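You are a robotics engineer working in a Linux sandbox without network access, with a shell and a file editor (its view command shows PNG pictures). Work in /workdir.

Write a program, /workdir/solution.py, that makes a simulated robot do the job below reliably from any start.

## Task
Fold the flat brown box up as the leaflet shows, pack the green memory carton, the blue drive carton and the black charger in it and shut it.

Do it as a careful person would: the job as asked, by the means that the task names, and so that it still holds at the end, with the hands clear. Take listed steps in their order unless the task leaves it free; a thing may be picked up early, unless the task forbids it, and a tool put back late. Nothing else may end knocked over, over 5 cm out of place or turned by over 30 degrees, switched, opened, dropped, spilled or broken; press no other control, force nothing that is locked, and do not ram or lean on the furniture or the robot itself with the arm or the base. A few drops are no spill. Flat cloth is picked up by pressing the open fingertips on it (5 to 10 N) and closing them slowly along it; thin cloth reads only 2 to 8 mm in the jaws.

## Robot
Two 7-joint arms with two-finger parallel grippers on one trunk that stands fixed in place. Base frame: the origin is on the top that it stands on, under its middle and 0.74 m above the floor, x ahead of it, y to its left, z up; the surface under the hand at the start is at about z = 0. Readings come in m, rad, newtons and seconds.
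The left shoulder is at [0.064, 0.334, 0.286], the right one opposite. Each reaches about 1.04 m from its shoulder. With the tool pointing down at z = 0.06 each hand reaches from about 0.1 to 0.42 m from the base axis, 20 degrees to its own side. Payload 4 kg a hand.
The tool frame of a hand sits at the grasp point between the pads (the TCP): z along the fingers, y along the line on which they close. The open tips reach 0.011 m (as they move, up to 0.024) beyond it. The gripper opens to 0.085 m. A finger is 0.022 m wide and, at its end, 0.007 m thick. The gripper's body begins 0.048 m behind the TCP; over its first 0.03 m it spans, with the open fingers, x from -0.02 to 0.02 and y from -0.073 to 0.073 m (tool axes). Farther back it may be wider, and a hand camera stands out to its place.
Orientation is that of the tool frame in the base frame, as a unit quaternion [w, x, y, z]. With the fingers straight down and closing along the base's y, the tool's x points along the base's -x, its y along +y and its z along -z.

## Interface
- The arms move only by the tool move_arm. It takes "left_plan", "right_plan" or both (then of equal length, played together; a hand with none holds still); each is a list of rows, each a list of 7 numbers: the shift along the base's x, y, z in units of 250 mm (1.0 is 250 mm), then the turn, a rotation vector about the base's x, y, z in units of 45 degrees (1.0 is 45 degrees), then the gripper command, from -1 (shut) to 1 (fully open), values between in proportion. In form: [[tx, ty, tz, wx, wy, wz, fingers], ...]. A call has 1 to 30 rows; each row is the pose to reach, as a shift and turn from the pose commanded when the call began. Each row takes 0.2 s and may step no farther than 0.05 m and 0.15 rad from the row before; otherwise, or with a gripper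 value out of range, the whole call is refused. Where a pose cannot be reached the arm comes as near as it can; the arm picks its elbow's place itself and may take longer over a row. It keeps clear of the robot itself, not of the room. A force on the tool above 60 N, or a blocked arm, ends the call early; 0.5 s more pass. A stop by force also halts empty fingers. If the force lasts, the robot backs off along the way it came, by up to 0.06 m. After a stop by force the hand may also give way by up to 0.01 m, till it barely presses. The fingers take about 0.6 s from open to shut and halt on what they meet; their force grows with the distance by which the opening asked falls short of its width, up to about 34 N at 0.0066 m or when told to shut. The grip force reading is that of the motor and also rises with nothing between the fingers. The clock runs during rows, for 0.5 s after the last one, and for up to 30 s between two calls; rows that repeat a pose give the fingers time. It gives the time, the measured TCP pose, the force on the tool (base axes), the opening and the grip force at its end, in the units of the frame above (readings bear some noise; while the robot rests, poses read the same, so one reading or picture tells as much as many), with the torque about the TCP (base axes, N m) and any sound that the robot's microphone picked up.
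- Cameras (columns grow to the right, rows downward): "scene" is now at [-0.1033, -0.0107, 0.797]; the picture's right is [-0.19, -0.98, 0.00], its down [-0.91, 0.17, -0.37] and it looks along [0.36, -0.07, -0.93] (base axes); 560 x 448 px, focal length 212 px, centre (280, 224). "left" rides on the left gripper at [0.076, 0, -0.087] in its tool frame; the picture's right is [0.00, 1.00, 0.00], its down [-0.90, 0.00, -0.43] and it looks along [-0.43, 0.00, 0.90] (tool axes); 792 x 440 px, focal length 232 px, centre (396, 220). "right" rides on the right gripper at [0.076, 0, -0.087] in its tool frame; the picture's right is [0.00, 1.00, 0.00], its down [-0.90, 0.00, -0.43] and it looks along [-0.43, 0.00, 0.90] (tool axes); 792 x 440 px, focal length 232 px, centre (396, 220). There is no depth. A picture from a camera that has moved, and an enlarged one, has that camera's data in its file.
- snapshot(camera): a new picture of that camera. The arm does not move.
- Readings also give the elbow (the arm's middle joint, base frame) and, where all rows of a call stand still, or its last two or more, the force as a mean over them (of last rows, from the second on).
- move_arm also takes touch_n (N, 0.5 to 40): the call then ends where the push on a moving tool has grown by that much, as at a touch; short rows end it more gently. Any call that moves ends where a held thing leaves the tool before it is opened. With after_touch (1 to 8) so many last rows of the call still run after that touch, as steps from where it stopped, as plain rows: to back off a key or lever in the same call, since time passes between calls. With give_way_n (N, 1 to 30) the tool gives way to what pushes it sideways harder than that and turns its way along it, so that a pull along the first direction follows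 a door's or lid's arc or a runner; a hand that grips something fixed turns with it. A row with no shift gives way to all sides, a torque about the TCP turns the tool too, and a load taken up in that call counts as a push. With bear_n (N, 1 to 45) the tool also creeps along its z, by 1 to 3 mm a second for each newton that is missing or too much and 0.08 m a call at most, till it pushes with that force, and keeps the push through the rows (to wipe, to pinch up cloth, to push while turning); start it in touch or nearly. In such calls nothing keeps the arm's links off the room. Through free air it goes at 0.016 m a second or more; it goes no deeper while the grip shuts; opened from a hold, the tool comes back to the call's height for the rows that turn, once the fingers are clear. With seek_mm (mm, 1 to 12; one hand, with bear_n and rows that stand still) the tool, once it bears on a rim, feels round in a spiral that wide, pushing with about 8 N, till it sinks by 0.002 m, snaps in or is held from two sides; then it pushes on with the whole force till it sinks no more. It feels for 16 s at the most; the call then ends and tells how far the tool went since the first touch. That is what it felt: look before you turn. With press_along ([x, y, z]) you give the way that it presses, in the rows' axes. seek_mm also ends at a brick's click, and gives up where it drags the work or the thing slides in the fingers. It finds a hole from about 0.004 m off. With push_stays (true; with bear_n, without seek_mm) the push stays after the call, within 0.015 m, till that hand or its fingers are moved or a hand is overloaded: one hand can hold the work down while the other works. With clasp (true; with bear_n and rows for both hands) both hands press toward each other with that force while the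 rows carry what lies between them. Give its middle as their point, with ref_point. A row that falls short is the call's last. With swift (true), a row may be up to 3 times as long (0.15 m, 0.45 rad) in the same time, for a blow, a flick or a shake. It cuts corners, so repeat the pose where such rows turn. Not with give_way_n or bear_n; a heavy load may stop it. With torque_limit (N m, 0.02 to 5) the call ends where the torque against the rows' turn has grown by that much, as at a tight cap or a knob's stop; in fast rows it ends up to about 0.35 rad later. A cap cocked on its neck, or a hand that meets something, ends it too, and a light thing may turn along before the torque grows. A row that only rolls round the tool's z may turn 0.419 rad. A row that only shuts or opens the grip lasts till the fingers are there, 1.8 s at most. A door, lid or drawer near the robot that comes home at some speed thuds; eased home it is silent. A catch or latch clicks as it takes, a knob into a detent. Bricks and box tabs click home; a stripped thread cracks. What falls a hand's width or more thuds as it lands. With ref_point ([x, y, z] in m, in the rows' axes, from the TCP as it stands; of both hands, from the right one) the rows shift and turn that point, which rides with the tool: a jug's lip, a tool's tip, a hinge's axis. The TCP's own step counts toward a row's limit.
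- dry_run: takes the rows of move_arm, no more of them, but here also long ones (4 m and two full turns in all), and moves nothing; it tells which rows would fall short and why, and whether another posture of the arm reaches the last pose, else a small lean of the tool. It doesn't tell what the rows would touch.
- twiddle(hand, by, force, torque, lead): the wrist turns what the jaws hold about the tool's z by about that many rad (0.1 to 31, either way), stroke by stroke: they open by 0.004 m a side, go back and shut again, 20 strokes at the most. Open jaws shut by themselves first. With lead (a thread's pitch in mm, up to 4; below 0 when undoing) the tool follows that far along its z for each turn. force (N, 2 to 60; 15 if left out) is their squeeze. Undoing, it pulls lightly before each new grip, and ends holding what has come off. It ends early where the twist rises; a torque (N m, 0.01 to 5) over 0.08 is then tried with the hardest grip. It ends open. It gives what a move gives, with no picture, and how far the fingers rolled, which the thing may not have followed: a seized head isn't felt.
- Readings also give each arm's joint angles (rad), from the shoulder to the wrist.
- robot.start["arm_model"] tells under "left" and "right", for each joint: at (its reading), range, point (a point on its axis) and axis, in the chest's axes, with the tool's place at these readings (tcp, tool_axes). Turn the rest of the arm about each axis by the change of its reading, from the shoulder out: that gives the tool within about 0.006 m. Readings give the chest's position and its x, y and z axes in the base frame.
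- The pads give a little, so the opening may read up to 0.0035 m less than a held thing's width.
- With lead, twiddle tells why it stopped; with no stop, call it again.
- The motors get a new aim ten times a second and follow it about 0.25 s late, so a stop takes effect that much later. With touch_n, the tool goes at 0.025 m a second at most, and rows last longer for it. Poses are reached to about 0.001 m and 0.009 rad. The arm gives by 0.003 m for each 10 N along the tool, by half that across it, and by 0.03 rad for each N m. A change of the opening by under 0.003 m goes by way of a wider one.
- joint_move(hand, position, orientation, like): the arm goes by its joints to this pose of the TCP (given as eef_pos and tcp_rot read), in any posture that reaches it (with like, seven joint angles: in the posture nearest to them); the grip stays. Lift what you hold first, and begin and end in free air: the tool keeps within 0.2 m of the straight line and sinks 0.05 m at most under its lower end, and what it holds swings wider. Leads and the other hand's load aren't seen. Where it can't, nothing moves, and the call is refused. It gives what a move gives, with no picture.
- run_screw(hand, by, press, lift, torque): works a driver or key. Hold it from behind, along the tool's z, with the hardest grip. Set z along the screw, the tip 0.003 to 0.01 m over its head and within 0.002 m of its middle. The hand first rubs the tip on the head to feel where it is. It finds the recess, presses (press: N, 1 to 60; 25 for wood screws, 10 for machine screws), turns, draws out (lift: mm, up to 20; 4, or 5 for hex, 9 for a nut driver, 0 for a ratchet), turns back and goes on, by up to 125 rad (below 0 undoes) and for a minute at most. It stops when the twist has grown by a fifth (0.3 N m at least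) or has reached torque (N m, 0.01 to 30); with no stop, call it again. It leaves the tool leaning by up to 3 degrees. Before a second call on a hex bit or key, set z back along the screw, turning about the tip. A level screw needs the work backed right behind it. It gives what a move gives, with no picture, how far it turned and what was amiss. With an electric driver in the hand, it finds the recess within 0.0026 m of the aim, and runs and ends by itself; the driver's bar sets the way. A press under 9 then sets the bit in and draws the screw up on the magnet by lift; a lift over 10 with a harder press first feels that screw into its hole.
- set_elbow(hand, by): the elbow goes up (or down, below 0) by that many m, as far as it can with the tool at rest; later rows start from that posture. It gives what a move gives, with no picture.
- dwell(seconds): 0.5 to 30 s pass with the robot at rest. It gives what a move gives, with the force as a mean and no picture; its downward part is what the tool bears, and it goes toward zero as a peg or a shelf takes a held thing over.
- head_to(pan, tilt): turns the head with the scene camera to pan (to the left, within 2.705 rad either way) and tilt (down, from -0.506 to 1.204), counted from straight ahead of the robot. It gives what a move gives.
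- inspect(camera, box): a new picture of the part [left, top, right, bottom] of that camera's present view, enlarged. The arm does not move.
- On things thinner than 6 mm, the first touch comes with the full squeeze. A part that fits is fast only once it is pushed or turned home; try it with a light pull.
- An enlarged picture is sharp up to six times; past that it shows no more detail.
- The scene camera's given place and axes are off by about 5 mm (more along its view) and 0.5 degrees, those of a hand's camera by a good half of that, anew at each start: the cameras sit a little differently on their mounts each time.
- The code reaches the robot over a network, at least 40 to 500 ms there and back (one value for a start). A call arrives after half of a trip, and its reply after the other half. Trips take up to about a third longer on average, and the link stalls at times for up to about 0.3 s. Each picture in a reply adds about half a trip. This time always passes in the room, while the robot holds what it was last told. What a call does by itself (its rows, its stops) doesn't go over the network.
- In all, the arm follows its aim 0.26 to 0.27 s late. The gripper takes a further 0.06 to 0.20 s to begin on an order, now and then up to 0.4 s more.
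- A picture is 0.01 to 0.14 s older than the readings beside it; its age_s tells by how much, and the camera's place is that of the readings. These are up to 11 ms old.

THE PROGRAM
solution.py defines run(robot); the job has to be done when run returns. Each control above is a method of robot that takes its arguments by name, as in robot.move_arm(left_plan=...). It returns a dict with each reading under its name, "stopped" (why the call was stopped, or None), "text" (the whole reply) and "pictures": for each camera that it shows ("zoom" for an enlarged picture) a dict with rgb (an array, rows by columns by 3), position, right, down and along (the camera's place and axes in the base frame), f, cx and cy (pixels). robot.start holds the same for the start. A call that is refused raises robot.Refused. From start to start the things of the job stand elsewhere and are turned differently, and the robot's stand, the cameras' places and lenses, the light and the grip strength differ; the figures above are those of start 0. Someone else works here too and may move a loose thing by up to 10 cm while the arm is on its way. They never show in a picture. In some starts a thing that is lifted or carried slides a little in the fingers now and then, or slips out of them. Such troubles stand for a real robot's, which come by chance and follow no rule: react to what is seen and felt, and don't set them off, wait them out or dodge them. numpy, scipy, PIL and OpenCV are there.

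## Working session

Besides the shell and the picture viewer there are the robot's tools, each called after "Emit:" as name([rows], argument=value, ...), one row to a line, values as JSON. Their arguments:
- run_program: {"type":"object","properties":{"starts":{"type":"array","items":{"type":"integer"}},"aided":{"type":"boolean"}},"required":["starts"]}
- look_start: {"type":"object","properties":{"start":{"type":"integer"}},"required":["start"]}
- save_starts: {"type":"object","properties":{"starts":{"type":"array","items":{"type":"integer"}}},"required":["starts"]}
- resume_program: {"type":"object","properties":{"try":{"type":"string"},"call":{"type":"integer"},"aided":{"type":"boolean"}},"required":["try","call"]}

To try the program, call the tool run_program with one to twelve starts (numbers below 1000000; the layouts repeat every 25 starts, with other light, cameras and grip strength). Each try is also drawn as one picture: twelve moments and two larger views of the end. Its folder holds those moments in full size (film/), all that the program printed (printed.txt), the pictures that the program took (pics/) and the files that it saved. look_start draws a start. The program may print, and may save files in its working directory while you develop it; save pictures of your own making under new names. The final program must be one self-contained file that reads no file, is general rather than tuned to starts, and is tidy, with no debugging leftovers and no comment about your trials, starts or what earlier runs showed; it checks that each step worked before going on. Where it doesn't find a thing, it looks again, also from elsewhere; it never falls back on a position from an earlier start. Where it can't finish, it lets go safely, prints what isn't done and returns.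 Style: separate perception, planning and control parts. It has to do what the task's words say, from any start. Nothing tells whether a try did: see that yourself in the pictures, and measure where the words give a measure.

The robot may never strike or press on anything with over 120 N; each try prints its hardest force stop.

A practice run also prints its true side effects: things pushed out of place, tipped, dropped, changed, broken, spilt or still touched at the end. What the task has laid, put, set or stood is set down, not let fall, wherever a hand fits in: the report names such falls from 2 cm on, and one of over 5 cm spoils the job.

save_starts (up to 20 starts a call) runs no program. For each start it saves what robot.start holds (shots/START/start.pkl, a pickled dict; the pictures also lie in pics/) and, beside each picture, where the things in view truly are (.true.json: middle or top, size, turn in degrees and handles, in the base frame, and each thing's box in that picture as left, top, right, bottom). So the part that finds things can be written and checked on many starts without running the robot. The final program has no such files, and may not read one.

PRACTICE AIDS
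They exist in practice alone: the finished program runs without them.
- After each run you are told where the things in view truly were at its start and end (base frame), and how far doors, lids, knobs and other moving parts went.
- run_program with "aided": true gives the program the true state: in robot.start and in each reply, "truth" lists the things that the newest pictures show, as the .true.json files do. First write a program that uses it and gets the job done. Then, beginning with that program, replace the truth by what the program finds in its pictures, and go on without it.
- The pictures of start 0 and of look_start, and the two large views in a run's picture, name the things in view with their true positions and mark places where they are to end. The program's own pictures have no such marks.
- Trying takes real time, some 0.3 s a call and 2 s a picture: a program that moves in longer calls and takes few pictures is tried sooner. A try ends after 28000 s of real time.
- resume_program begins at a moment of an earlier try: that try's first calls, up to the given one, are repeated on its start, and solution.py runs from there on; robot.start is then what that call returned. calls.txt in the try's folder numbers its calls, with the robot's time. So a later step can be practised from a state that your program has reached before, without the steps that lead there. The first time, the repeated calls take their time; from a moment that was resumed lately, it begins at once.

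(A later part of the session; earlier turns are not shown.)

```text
truly, parts that move: flat brown box inner wall turns from 90 (shut) to 0 (open) degrees: 0 at the start, -5.6 to 109.5 on the way, 89.7 at the end; flat brown box wall top turns from 90 (shut) to 0 (open) degrees: -0 at the start, -0 to 98.1 on the way, 89.4 at the end; flat brown box front wall turns from 90 (shut) to 0 (open) degrees: -0 at the start, -0.1 to 94.7 on the way, 89.3 at the end; flat brown box right front ear turns from 90 (shut) to 0 (open) degrees: -0 at the start, -2.2 to 148.8 on the way, 89.6 at the end; flat brown box left front ear turns from 90 (shut) to 0 (open) degrees: -0 at the start, -0 to 150.5 on the way, 89.6 at the end; flat brown box right side turns from 90 (shut) to 0 (open) degrees: 0 at the start, 0 to 135.5 on the way, 90.3 at the end; flat brown box left side turns from 90 (shut) to 0 (open) degrees: 0 at the start, 0 to 132.7 on the way, 89.7 at the end; flat brown box back wall turns from 90 (shut) to 0 (open) degrees: -0 at the start, -0.4 to 90.6 on the way, 87.5 at the end
clear the bench: a hand did not get to its place
The box is folded, packed and shut.

start 213: the program ran to its end; ended at 842 s after 424 calls; force stops 0; side effects: none; picture: runs/068_start213/film.png
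truly, at the start (base frame, m): flat brown box middle [0.218, 0.1, 0.002], turned 119.0 degrees; green memory carton middle [0.207, -0.195, 0.009], turned -79.0 degrees; flat brown box inside top [0.216, 0.1, 0.003], turned 119.0 degrees; blue drive carton middle [0.007, -0.196, 0.009], turned 171.0 degrees; black charger middle [0.209, 0.35, 0.012], turned 156.0 degrees; flat brown box left front ear middle [0.359, 0.037, 0.002], turned to -0.0 degrees (shut 90.0, open 0.0); flat brown box left side middle [0.279, -0.008, 0.002], turned to 0.0 degrees (shut 90.0, open 0.0); flat brown box left back ear middle [0.201, -0.051, 0.002], turned to 0.0 degrees (shut 90.0, open 0.0); flat brown box front wall middle [0.296, 0.144, 0.002], turned to -0.0 degrees (shut 90.0, open 0.0); flat brown box wall top middle [0.319, 0.157, 0.002], turned to -0.0 degrees (shut 90.0, open 0.0); flat brown box inner wall middle [0.341, 0.169, 0.002], turned to -0.0 degrees (shut 90.0, open 0.0); flat brown box left lid wing middle [0.12, -0.085, 0.002], turned to 0.0 degrees (shut 90.0, open 0.0); flat brown box right front ear middle [0.238, 0.253, 0.002], turned to -0.0 degrees (shut 90.0, open 0.0); flat brown box back wall middle [0.14, 0.057, 0.002], turned to -0.0 degrees (shut 90.0, open 0.0)
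truly, at the end (base frame, m): flat brown box inside top [0.253, -0.121, 0.003], turned 1.0 degrees; flat brown box wall top middle [0.255, -0.186, 0.047], turned to 87.5 degrees (shut 90.0, open 0.0); flat brown box front wall middle [0.255, -0.19, 0.024], turned to 89.3 degrees (shut 90.0, open 0.0); flat brown box lid flap middle [0.255, -0.178, 0.027], turned to 86.2 degrees (shut 90.0, open 0.0); flat brown box inner wall middle [0.255, -0.182, 0.025], turned to 91.6 degrees (shut 90.0, open 0.0); flat brown box right lid wing middle [0.351, -0.116, 0.029], turned to 88.3 degrees (shut 90.0, open 0.0); flat brown box right side middle [0.355, -0.121, 0.024], turned to 90.3 degrees (shut 90.0, open 0.0); flat brown box lid middle [0.253, -0.116, 0.046], turned to 93.3 degrees (shut 90.0, open 0.0); flat brown box back wall middle [0.252, -0.055, 0.024], turned to 87.2 degrees (shut 90.0, open 0.0); flat brown box left lid wing middle [0.156, -0.12, 0.029], turned to 88.4 degrees (shut 90.0, open 0.0); flat brown box left side middle [0.152, -0.125, 0.024], turned to 89.5 degrees (shut 90.0, open 0.0); screw rack middle [0.19, -0.455, 0.007], turned 90.0 degrees; screwdriver stand middle [0.07, -0.44, 0.023], turned 90.0 degrees
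truly, parts that move: flat brown box left front ear turns from 90 (shut) to 0 (open) degrees: -0 at the start, -2.5 to 147.9 on the way, 89.6 at the end; flat brown box left side turns from 90 (shut) to 0 (open) degrees: 0 at the start, 0 to 135.7 on the way, 89.5 at the end; flat brown box left back ear turns from 90 (shut) to 0 (open) degrees: 0 at the start, -2.5 to 152.4 on the way, 89.3 at the end; flat brown box front wall turns from 90 (shut) to 0 (open) degrees: -0 at the start, -0.1 to 92.1 on the way, 89.3 at the end; flat brown box wall top turns from 90 (shut) to 0 (open) degrees: -0 at the start, -0 to 98.8 on the way, 87.5 at the end; flat brown box inner wall turns from 90 (shut) to 0 (open) degrees: -0 at the start, -6.8 to 109.9 on the way, 91.6 at the end; flat brown box left lid wing turns from 90 (shut) to 0 (open) degrees: 0 at the start, 0 to 150.3 on the way, 88.4 at the end; flat brown box right front ear turns from 90 (shut) to 0 (open) degrees: -0 at the start, -5.6 to 147.2 on the way, 89.6 at the end
The box is folded, packed and shut.

start 215: the program ran to its end; ended at 805 s after 427 calls; force stops 0; side effects: none; picture: runs/068_start215/film.png
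truly, at the start (base frame, m): flat brown box middle [0.277, -0.064, 0.002], turned 74.0 degrees; green memory carton middle [0.294, -0.274, 0.009], turned 73.0 degrees; flat brown box inside top [0.276, -0.064, 0.003], turned 74.0 degrees; blue drive carton middle [0.194, -0.353, 0.009], turned 105.0 degrees; black charger middle [0.104, 0.192, 0.012], turned -105.0 degrees; flat brown box inner wall middle [0.413, -0.103, 0.002], turned to -0.0 degrees (shut 90.0, open 0.0); flat brown box right front ear middle [0.399, 0.03, 0.002], turned to -0.0 degrees (shut 90.0, open 0.0); flat brown box wall top middle [0.388, -0.096, 0.002], turned to -0.0 degrees (shut 90.0, open 0.0); flat brown box front wall middle [0.363, -0.089, 0.002], turned to -0.0 degrees (shut 90.0, open 0.0); screw rack middle [0.24, -0.605, 0.007], turned 90.0 degrees; flat brown box right side middle [0.311, 0.055, 0.002], turned to 0.0 degrees (shut 90.0, open 0.0); flat brown box left front ear middle [0.332, -0.209, 0.002], turned to -0.0 degrees (shut 90.0, open 0.0); small screwdriver middle [0.12, -0.589, 0.076], turned 90.0 degrees
truly, at the end (base frame, m): flat brown box middle [0.253, -0.121, 0.002], turned 0.0 degrees; flat brown box inside top [0.253, -0.119, 0.003], turned 0.0 degrees; flat brown box wall top middle [0.253, -0.185, 0.047], turned to 89.5 degrees (shut 90.0, open 0.0); flat brown box front wall middle [0.253, -0.188, 0.024], turned to 89.3 degrees (shut 90.0, open 0.0); flat brown box lid flap middle [0.253, -0.176, 0.028], turned to 86.5 degrees (shut 90.0, open 0.0); flat brown box inner wall middle [0.253, -0.181, 0.025], turned to 89.6 degrees (shut 90.0, open 0.0); flat brown box right lid wing middle [0.35, -0.116, 0.03], turned to 87.7 degrees (shut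 90.0, open 0.0); flat brown box right side middle [0.354, -0.12, 0.024], turned to 89.9 degrees (shut 90.0, open 0.0); flat brown box lid middle [0.253, -0.114, 0.046], turned to 93.0 degrees (shut 90.0, open 0.0); flat brown box back wall middle [0.252, -0.053, 0.024], turned to 87.2 degrees (shut 90.0, open 0.0); flat brown box left lid wing middle [0.155, -0.117, 0.029], turned to 89.3 degrees (shut 90.0, open 0.0); flat brown box left side middle [0.151, -0.122, 0.024], turned to 89.5 degrees (shut 90.0, open 0.0); screw rack middle [0.24, -0.605, 0.007], turned 90.0 degrees; small screwdriver middle [0.12, -0.589, 0.076], turned 90.0 degrees; screwdriver stand middle [0.12, -0.59, 0.023], turned 90.0 degrees
truly, parts that move: flat brown box inner wall turns from 90 (shut) to 0 (open) degrees: -0 at the start, -6.1 to 107.4 on the way, 89.6 at the end; flat brown box right front ear turns from 90 (shut) to 0 (open) degrees: -0 at the start, -6 to 147.2 on the way, 89.6 at the end; flat brown box wall top turns from 90 (shut) to 0 (open) degrees: -0 at the start, -0 to 98.2 on the way, 89.5 at the end; flat brown box front wall turns from 90 (shut) to 0 (open) degrees: -0 at the start, -0.1 to 92.2 on the way, 89.3 at the end; flat brown box right side turns from 90 (shut) to 0 (open) degrees: 0 at the start, 0 to 137.3 on the way, 89.9 at the end; flat brown box left front ear turns from 90 (shut) to 0 (open) degrees: -0 at the start, -1.2 to 146.9 on the way, 89.6 at the end; flat brown box left side turns from 90 (shut) to 0 (open) degrees: 0 at the start, 0 to 134.8 on the way, 89.5 at the end; flat brown box left back ear turns from 90 (shut) to 0 (open) degrees: 0 at the start, -1.2 to 149.2 on the way, 89.3 at the end
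The box is folded, packed and shut.

start 217: the program ran to its end; ended at 891 s after 474 calls; force stops 0; side effects: none; picture: runs/068_start217/film.png
truly, at the start (base frame, m): flat brown box middle [0.207, 0.038, 0.002], turned 69.0 degrees; green memory carton middle [0.157, -0.302, 0.009], turned -159.0 degrees; flat brown box inside top [0.205, 0.039, 0.003], turned 69.0 degrees; blue drive carton middle [0.088, -0.147, 0.009], turned -3.0 degrees; black charger middle [0.227, 0.266, 0.012], turned -150.0 degrees; flat brown box right front ear middle [0.337, 0.12, 0.002], turned to -0.0 degrees (shut 90.0, open 0.0); flat brown box inner wall middle [0.338, -0.013, 0.002], turned to -0.0 degrees (shut 90.0, open 0.0); flat brown box right side middle [0.252, 0.154, 0.002], turned to 0.0 degrees (shut 90.0, open 0.0); flat brown box left front ear middle [0.247, -0.111, 0.002], turned to -0.0 degrees (shut 90.0, open 0.0); flat brown box wall top middle [0.314, -0.004, 0.002], turned to -0.0 degrees (shut 90.0, open 0.0); flat brown box front wall middle [0.29, 0.006, 0.002], turned to -0.0 degrees (shut 90.0, open 0.0); flat brown box right back ear middle [0.169, 0.186, 0.002], turned to 0.0 degrees (shut 90.0, open 0.0); flat brown box left side middle [0.161, -0.077, 0.002], turned to 0.0 degrees (shut 90.0, open 0.0)
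truly, at the end (base frame, m): flat brown box inside top [0.25, -0.113, 0.003], turned 2.0 degrees; flat brown box wall top middle [0.252, -0.178, 0.047], turned to 89.9 degrees (shut 90.0, open 0.0); flat brown box front wall middle [0.252, -0.181, 0.024], turned to 89.3 degrees (shut 90.0, open 0.0); flat brown box inner wall middle [0.252, -0.174, 0.024], turned to 89.2 degrees (shut 90.0, open 0.0); flat brown box lid flap middle [0.252, -0.17, 0.022], turned to 84.1 degrees (shut 90.0, open 0.0); flat brown box right side middle [0.351, -0.11, 0.024], turned to 90.0 degrees (shut 90.0, open 0.0); flat brown box right lid wing middle [0.346, -0.106, 0.026], turned to 90.6 degrees (shut 90.0, open 0.0); flat brown box lid middle [0.249, -0.107, 0.043], turned to 95.5 degrees (shut 90.0, open 0.0); flat brown box back wall middle [0.247, -0.047, 0.024], turned to 87.6 degrees (shut 90.0, open 0.0); flat brown box left lid wing middle [0.152, -0.113, 0.026], turned to 90.1 degrees (shut 90.0, open 0.0); flat brown box left side middle [0.148, -0.118, 0.024], turned to 89.7 degrees (shut 90.0, open 0.0); screw rack middle [0.19, -0.555, 0.007], turned 90.0 degrees; small screwdriver middle [0.07, -0.539, 0.076], turned 90.0 degrees; screwdriver stand middle [0.07, -0.54, 0.023], turned 90.0 degrees
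truly, parts that move: flat brown box right front ear turns from 90 (shut) to 0 (open) degrees: -0 at the start, -5.1 to 145.4 on the way, 89.6 at the end; flat brown box inner wall turns from 90 (shut) to 0 (open) degrees: -0 at the start, -6.8 to 109.1 on the way, 89.2 at the end; flat brown box right side turns from 90 (shut) to 0 (open) degrees: 0 at the start, 0 to 136.9 on the way, 90 at the end; flat brown box left front ear turns from 90 (shut) to 0 (open) degrees: -0 at the start, -0 to 144.7 on the way, 89.6 at the end; flat brown box wall top turns from 90 (shut) to 0 (open) degrees: -0 at the start, -0 to 98.5 on the way, 89.9 at the end; flat brown box front wall turns from 90 (shut) to 0 (open) degrees: -0 at the start, -0.1 to 92.3 on the way, 89.3 at the end; flat brown box right back ear turns from 90 (shut) to 0 (open) degrees: 0 at the start, -5.1 to 151.3 on the way, 89.4 at the end; flat brown box left side turns from 90 (shut) to 0 (open) degrees: 0 at the start, 0 to 134.1 on the way, 89.7 at the end
clear the bench: a move was stopped: stopped in row 7 (right hand): the held thing left the tool; the commanded pose is now the measured one
clear the bench: a move was stopped: stopped in row 13 (right hand): the held thing left the tool; the commanded pose is now the measured one
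raise the front wall: the edge of the card did not go into the jaws
pack the black charger: a move was stopped: stopped in row 14 (right hand): the held thing left the tool; the commanded pose is now the measured one
The box is folded, packed and shut.

start 219: the program ran to its end; ended at 905 s after 432 calls; force stops 0; side effects: none; picture: runs/068_start219/film.png
truly, at the start (base frame, m): flat brown box middle [0.146, 0.041, 0.002], turned 89.0 degrees; green memory carton middle [0.097, -0.185, 0.009], turned 50.0 degrees; flat brown box inside top [0.145, 0.041, 0.003], turned 89.0 degrees; blue drive carton middle [0.257, -0.29, 0.009], turned 169.0 degrees; black charger middle [0.191, 0.255, 0.012], turned -80.0 degrees; flat brown box inner wall middle [0.287, 0.039, 0.002], turned to 0.0 degrees (shut 90.0, open 0.0); flat brown box wall top middle [0.261, 0.039, 0.002], turned to -0.0 degrees (shut 90.0, open 0.0); flat brown box left front ear middle [0.236, -0.084, 0.002], turned to -0.0 degrees (shut 90.0, open 0.0); flat brown box front wall middle [0.236, 0.04, 0.002], turned to -0.0 degrees (shut 90.0, open 0.0); flat brown box right front ear middle [0.24, 0.164, 0.002], turned to -0.0 degrees (shut 90.0, open 0.0); screw rack middle [0.19, -0.555, 0.007], turned 90.0 degrees
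truly, at the end (base frame, m): flat brown box inside top [0.253, -0.117, 0.003], turned 0.0 degrees; flat brown box wall top middle [0.253, -0.182, 0.047], turned to 88.8 degrees (shut 90.0, open 0.0); flat brown box front wall middle [0.253, -0.185, 0.024], turned to 89.3 degrees (shut 90.0, open 0.0); flat brown box inner wall middle [0.253, -0.178, 0.025], turned to 90.3 degrees (shut 90.0, open 0.0); flat brown box lid flap middle [0.253, -0.174, 0.027], turned to 86.0 degrees (shut 90.0, open 0.0); flat brown box right lid wing middle [0.35, -0.113, 0.029], turned to 91.4 degrees (shut 90.0, open 0.0); flat brown box right side middle [0.355, -0.118, 0.024], turned to 90.2 degrees (shut 90.0, open 0.0); flat brown box lid middle [0.253, -0.111, 0.046], turned to 93.5 degrees (shut 90.0, open 0.0); flat brown box back wall middle [0.253, -0.051, 0.024], turned to 87.2 degrees (shut 90.0, open 0.0); flat brown box left lid wing middle [0.156, -0.114, 0.029], turned to 90.9 degrees (shut 90.0, open 0.0); flat brown box left side middle [0.151, -0.119, 0.024], turned to 89.5 degrees (shut 90.0, open 0.0); screw rack middle [0.19, -0.555, 0.007], turned 90.0 degrees; small screwdriver middle [0.07, -0.539, 0.076], turned 90.0 degrees; screwdriver stand middle [0.07, -0.54, 0.023], turned 90.0 degrees
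truly, parts that move: flat brown box inner wall turns from 90 (shut) to 0 (open) degrees: 0 at the start, -6.5 to 109.4 on the way, 90.3 at the end; flat brown box wall top turns from 90 (shut) to 0 (open) degrees: -0 at the start, -0 to 97.6 on the way, 88.8 at the end; flat brown box left front ear turns from 90 (shut) to 0 (open) degrees: -0 at the start, -5.5 to 147.3 on the way, 89.6 at the end; flat brown box front wall turns from 90 (shut) to 0 (open) degrees: -0 at the start, -0.1 to 92.1 on the way, 89.3 at the end; flat brown box right front ear turns from 90 (shut) to 0 (open) degrees: -0 at the start, -1.7 to 147.9 on the way, 89.6 at the end; flat brown box right side turns from 90 (shut) to 0 (open) degrees: 0 at the start, 0 to 135.2 on the way, 90.2 at the end; flat brown box left side turns from 90 (shut) to 0 (open) degrees: 0 at the start, 0 to 137.1 on the way, 89.5 at the end; flat brown box right back ear turns from 90 (shut) to 0 (open) degrees: 0 at the start, -1.7 to 151.7 on the way, 89.4 at the end
The box is folded, packed and shut.

start 222: the program ran to its end; ended at 921 s after 439 calls; force stops 0; side effects: none; picture: runs/068_start222/film.png
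truly, at the start (base frame, m): flat brown box middle [0.211, 0.015, 0.002], turned 73.0 degrees; green memory carton middle [0.271, -0.278, 0.009], turned 142.0 degrees; flat brown box inside top [0.21, 0.016, 0.003], turned 73.0 degrees; blue drive carton middle [0.16, -0.238, 0.009], turned -175.0 degrees; black charger middle [0.145, 0.209, 0.012], turned 90.0 degrees; flat brown box right front ear middle [0.335, 0.107, 0.002], turned to 0.0 degrees (shut 90.0, open 0.0); flat brown box inner wall middle [0.346, -0.025, 0.002], turned to -0.0 degrees (shut 90.0, open 0.0); flat brown box wall top middle [0.321, -0.018, 0.002], turned to -0.0 degrees (shut 90.0, open 0.0); flat brown box front wall middle [0.297, -0.011, 0.002], turned to -0.0 degrees (shut 90.0, open 0.0); flat brown box right side middle [0.247, 0.134, 0.002], turned to 0.0 degrees (shut 90.0, open 0.0); flat brown box left front ear middle [0.263, -0.13, 0.002], turned to -0.0 degrees (shut 90.0, open 0.0); screw rack middle [0.24, -0.605, 0.007], turned 90.0 degrees; flat brown box right back ear middle [0.162, 0.16, 0.002], turned to 0.0 degrees (shut 90.0, open 0.0)
truly, at the end (base frame, m): flat brown box inside top [0.253, -0.113, 0.003], turned 1.0 degrees; flat brown box wall top middle [0.254, -0.178, 0.047], turned to 88.3 degrees (shut 90.0, open 0.0); flat brown box front wall middle [0.254, -0.182, 0.024], turned to 89.3 degrees (shut 90.0, open 0.0); flat brown box lid flap middle [0.253, -0.17, 0.027], turned to 86.3 degrees (shut 90.0, open 0.0); flat brown box inner wall middle [0.253, -0.175, 0.025], turned to 90.8 degrees (shut 90.0, open 0.0); flat brown box right lid wing middle [0.349, -0.109, 0.029], turned to 91.4 degrees (shut 90.0, open 0.0); flat brown box right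 side middle [0.354, -0.114, 0.024], turned to 90.1 degrees (shut 90.0, open 0.0); flat brown box lid middle [0.253, -0.108, 0.046], turned to 93.3 degrees (shut 90.0, open 0.0); flat brown box back wall middle [0.252, -0.047, 0.024], turned to 87.2 degrees (shut 90.0, open 0.0); flat brown box left lid wing middle [0.156, -0.112, 0.029], turned to 91.6 degrees (shut 90.0, open 0.0); flat brown box left side middle [0.151, -0.116, 0.024], turned to 89.5 degrees (shut 90.0, open 0.0); screw rack middle [0.24, -0.605, 0.007], turned 90.0 degrees; small screwdriver middle [0.12, -0.589, 0.076], turned 90.0 degrees; screwdriver stand middle [0.12, -0.59, 0.023], turned 90.0 degrees
truly, parts that move: flat brown box right front ear turns from 90 (shut) to 0 (open) degrees: 0 at the start, -7.2 to 147.1 on the way, 89.6 at the end; flat brown box inner wall turns from 90 (shut) to 0 (open) degrees: -0 at the start, -6 to 109 on the way, 90.8 at the end; flat brown box wall top turns from 90 (shut) to 0 (open) degrees: -0 at the start, -0 to 99 on the way, 88.3 at the end; flat brown box front wall turns from 90 (shut) to 0 (open) degrees: -0 at the start, -0.1 to 90.9 on the way, 89.3 at the end; flat brown box right side turns from 90 (shut) to 0 (open) degrees: 0 at the start, 0 to 137.9 on the way, 90.1 at the end; flat brown box left front ear turns from 90 (shut) to 0 (open) degrees: -0 at the start, -5.6 to 146.2 on the way, 89.6 at the end; flat brown box right back ear turns from 90 (shut) to 0 (open) degrees: 0 at the start, -7.2 to 150.9 on the way, 89.4 at the end; flat brown box left side turns from 90 (shut) to 0 (open) degrees: 0 at the start, 0 to 137.1 on the way, 89.5 at the end
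clear the bench: a move was stopped: stopped in row 7 (right hand): the held thing left the tool; the commanded pose is now the measured one
pack the green memory carton: a move was stopped: stopped in row 16 (right hand): the held thing left the tool; the commanded pose is now the measured one
The box is folded, packed and shut.

start 223: the program ran to its end; ended at 800 s after 435 calls; force stops 0; side effects: none; picture: runs/068_start223/film.png
truly, at the start (base frame, m): flat brown box middle [0.21, -0.06, 0.002], turned 79.0 degrees; green memory carton middle [0.32, -0.363, 0.009], turned 100.0 degrees; flat brown box inside top [0.209, -0.06, 0.003], turned 79.0 degrees; blue drive carton middle [0.106, -0.227, 0.009], turned -110.0 degrees; black charger middle [0.153, 0.234, 0.012], turned 75.0 degrees; flat brown box left front ear middle [0.276, -0.2, 0.002], turned to -0.0 degrees (shut 90.0, open 0.0); flat brown box right front ear middle [0.325, 0.043, 0.002], turned to -0.0 degrees (shut 90.0, open 0.0); small screwdriver middle [0.12, -0.589, 0.076], turned 90.0 degrees; flat brown box inner wall middle [0.348, -0.088, 0.002], turned to 0.0 degrees (shut 90.0, open 0.0); flat brown box wall top middle [0.323, -0.083, 0.002], turned to -0.0 degrees (shut 90.0, open 0.0); flat brown box front wall middle [0.298, -0.078, 0.002], turned to -0.0 degrees (shut 90.0, open 0.0); screwdriver stand middle [0.12, -0.59, 0.023], turned 90.0 degrees; flat brown box left side middle [0.186, -0.182, 0.002], turned to 0.0 degrees (shut 90.0, open 0.0); flat brown box right side middle [0.235, 0.062, 0.002], turned to 0.0 degrees (shut 90.0, open 0.0)
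truly, at the end (base frame, m): flat brown box middle [0.251, -0.123, 0.002], turned 1.0 degrees; flat brown box inside top [0.251, -0.121, 0.003], turned 1.0 degrees; flat brown box wall top middle [0.252, -0.186, 0.047], turned to 88.4 degrees (shut 90.0, open 0.0); flat brown box front wall middle [0.252, -0.19, 0.024], turned to 89.3 degrees (shut 90.0, open 0.0); flat brown box inner wall middle [0.252, -0.183, 0.025], turned to 90.7 degrees (shut 90.0, open 0.0); flat brown box lid flap middle [0.252, -0.179, 0.022], turned to 86.7 degrees (shut 90.0, open 0.0); flat brown box right side middle [0.353, -0.122, 0.024], turned to 90.2 degrees (shut 90.0, open 0.0); flat brown box right lid wing middle [0.348, -0.118, 0.026], turned to 88.8 degrees (shut 90.0, open 0.0); flat brown box lid middle [0.251, -0.118, 0.043], turned to 93.3 degrees (shut 90.0, open 0.0); flat brown box back wall middle [0.25, -0.056, 0.024], turned to 89.8 degrees (shut 90.0, open 0.0); flat brown box left lid wing middle [0.155, -0.121, 0.026], turned to 91.3 degrees (shut 90.0, open 0.0); flat brown box left side middle [0.15, -0.124, 0.024], turned to 89.5 degrees (shut 90.0, open 0.0); screw rack middle [0.24, -0.605, 0.007], turned 90.0 degrees; small screwdriver middle [0.12, -0.589, 0.076], turned 90.0 degrees; screwdriver stand middle [0.12, -0.59, 0.023], turned 90.0 degrees
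truly, parts that move: flat brown box left front ear turns from 90 (shut) to 0 (open) degrees: -0 at the start, -4.1 to 145.3 on the way, 89.6 at the end; flat brown box right front ear turns from 90 (shut) to 0 (open) degrees: -0 at the start, -7.5 to 147.6 on the way, 89.6 at the end; flat brown box inner wall turns from 90 (shut) to 0 (open) degrees: 0 at the start, -5.6 to 110.1 on the way, 90.7 at the end; flat brown box wall top turns from 90 (shut) to 0 (open) degrees: -0 at the start, -0 to 98.6 on the way, 88.4 at the end; flat brown box front wall turns from 90 (shut) to 0 (open) degrees: -0 at the start, -0.1 to 91.3 on the way, 89.3 at the end; flat brown box left side turns from 90 (shut) to 0 (open) degrees: 0 at the start, 0 to 136.4 on the way, 89.5 at the end; flat brown box right side turns from 90 (shut) to 0 (open) degrees: 0 at the start, -0.1 to 138 on the way, 90.2 at the end; flat brown box left back ear turns from 90 (shut) to 0 (open) degrees: 0 at the start, -4.1 to 149.4 on the way, 89.5 at the end
clear the bench: the black charger does not lie as it did
The box is folded, packed and shut.
```

```bash
cd /workdir; ls; ls runs | tail -15; diff -r src dev/src_068 && echo same; wc -l src/*.py solution.py; cat runs/068_start209/printed.txt; ls runs/068_start209 runs/068_start209/pics | head -120
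```

```text
build.sh
dev
lg.sh
main.py
pics
r.sh
runs
shots
sl.sh
solution.py
src
start0
067_start153
067_start158
067_start168
068_start202
068_start204
068_start206
068_start209
068_start210
068_start212
068_start213
068_start215
068_start217
068_start219
068_start222
068_start223
same
   309 src/1_geometry.py
   505 src/2_perception.py
   496 src/3_planning.py
   203 src/4_control.py
   674 src/5_job.py
  2187 solution.py
  4374 total
roll the inner wall over and latch it: the inner wall has slipped up between the fingers
roll the inner wall over and latch it: the tabs did not click home
roll the inner wall over and latch it: the inner wall did not come up against the front wall
letting go: a move was stopped: stopped in row 1 (left hand): the force on the tool passed its limit at 60 N (the readings are from after the stop); the commanded pose is now the measured one
roll the inner wall over and latch it: the tabs did not click home
roll the inner wall over and latch it: the tabs did not click home
roll the inner wall over and latch it: the tabs did not click home
Not done: roll the inner wall over and latch it; fold up the back wall; fold the right lid wing; fold the left lid wing; fold the lid flap; stand the box on its base; pack the green memory carton; pack the blue drive carton; pack the black charger; shut the lid.
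runs/068_start209:
calls.txt
film
film.png
pics
printed.txt
solution.py

runs/068_start209/pics:
000_left.json
000_left.png
000_right.json
000_right.png
000_scene.json
000_scene.png
004_scene.json
004_scene.png
005_zoom.json
005_zoom.png
006_left.json
006_left.png
007_right.json
007_right.png
010_left.json
010_left.png
014_right.json
014_right.png
018_right.json
018_right.png
030_zoom.json
030_zoom.png
031_left.json
031_left.png
032_right.json
032_right.png
035_right.json
035_right.png
047_zoom.json
047_zoom.png
048_left.json
048_left.png
049_right.json
049_right.png
052_left.json
052_left.png
064_zoom.json
064_zoom.png
065_left.json
065_left.png
066_right.json
066_right.png
069_right.json
069_right.png
080_zoom.json
080_zoom.png
082_left.json
082_left.png
083_right.json
083_right.png
085_zoom.json
085_zoom.png
086_left.json
086_left.png
088_right.json
088_right.png
096_zoom.json
096_zoom.png
097_left.json
097_left.png
098_right.json
098_right.png
103_zoom.json
103_zoom.png
105_left.json
105_left.png
121_zoom.json
121_zoom.png
122_left.json
122_left.png
124_right.json
124_right.png
128_zoom.json
128_zoom.png
129_right.json
129_right.png
145_zoom.json
145_zoom.png
146_left.json
146_left.png
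147_right.json
147_right.png
152_zoom.json
152_zoom.png
153_left.json
153_left.png
162_zoom.json
162_zoom.png
163_left.json
163_left.png
164_right.json
164_right.png
169_zoom.json
169_zoom.png
170_left.json
170_left.png
179_zoom.json
179_zoom.png
180_left.json
180_left.png
181_right.json
181_right.png
186_zoom.json
186_zoom.png
187_right.json
187_right.png
196_zoom.json
196_zoom.png
197_left.json
197_left.png
198_right.json
```

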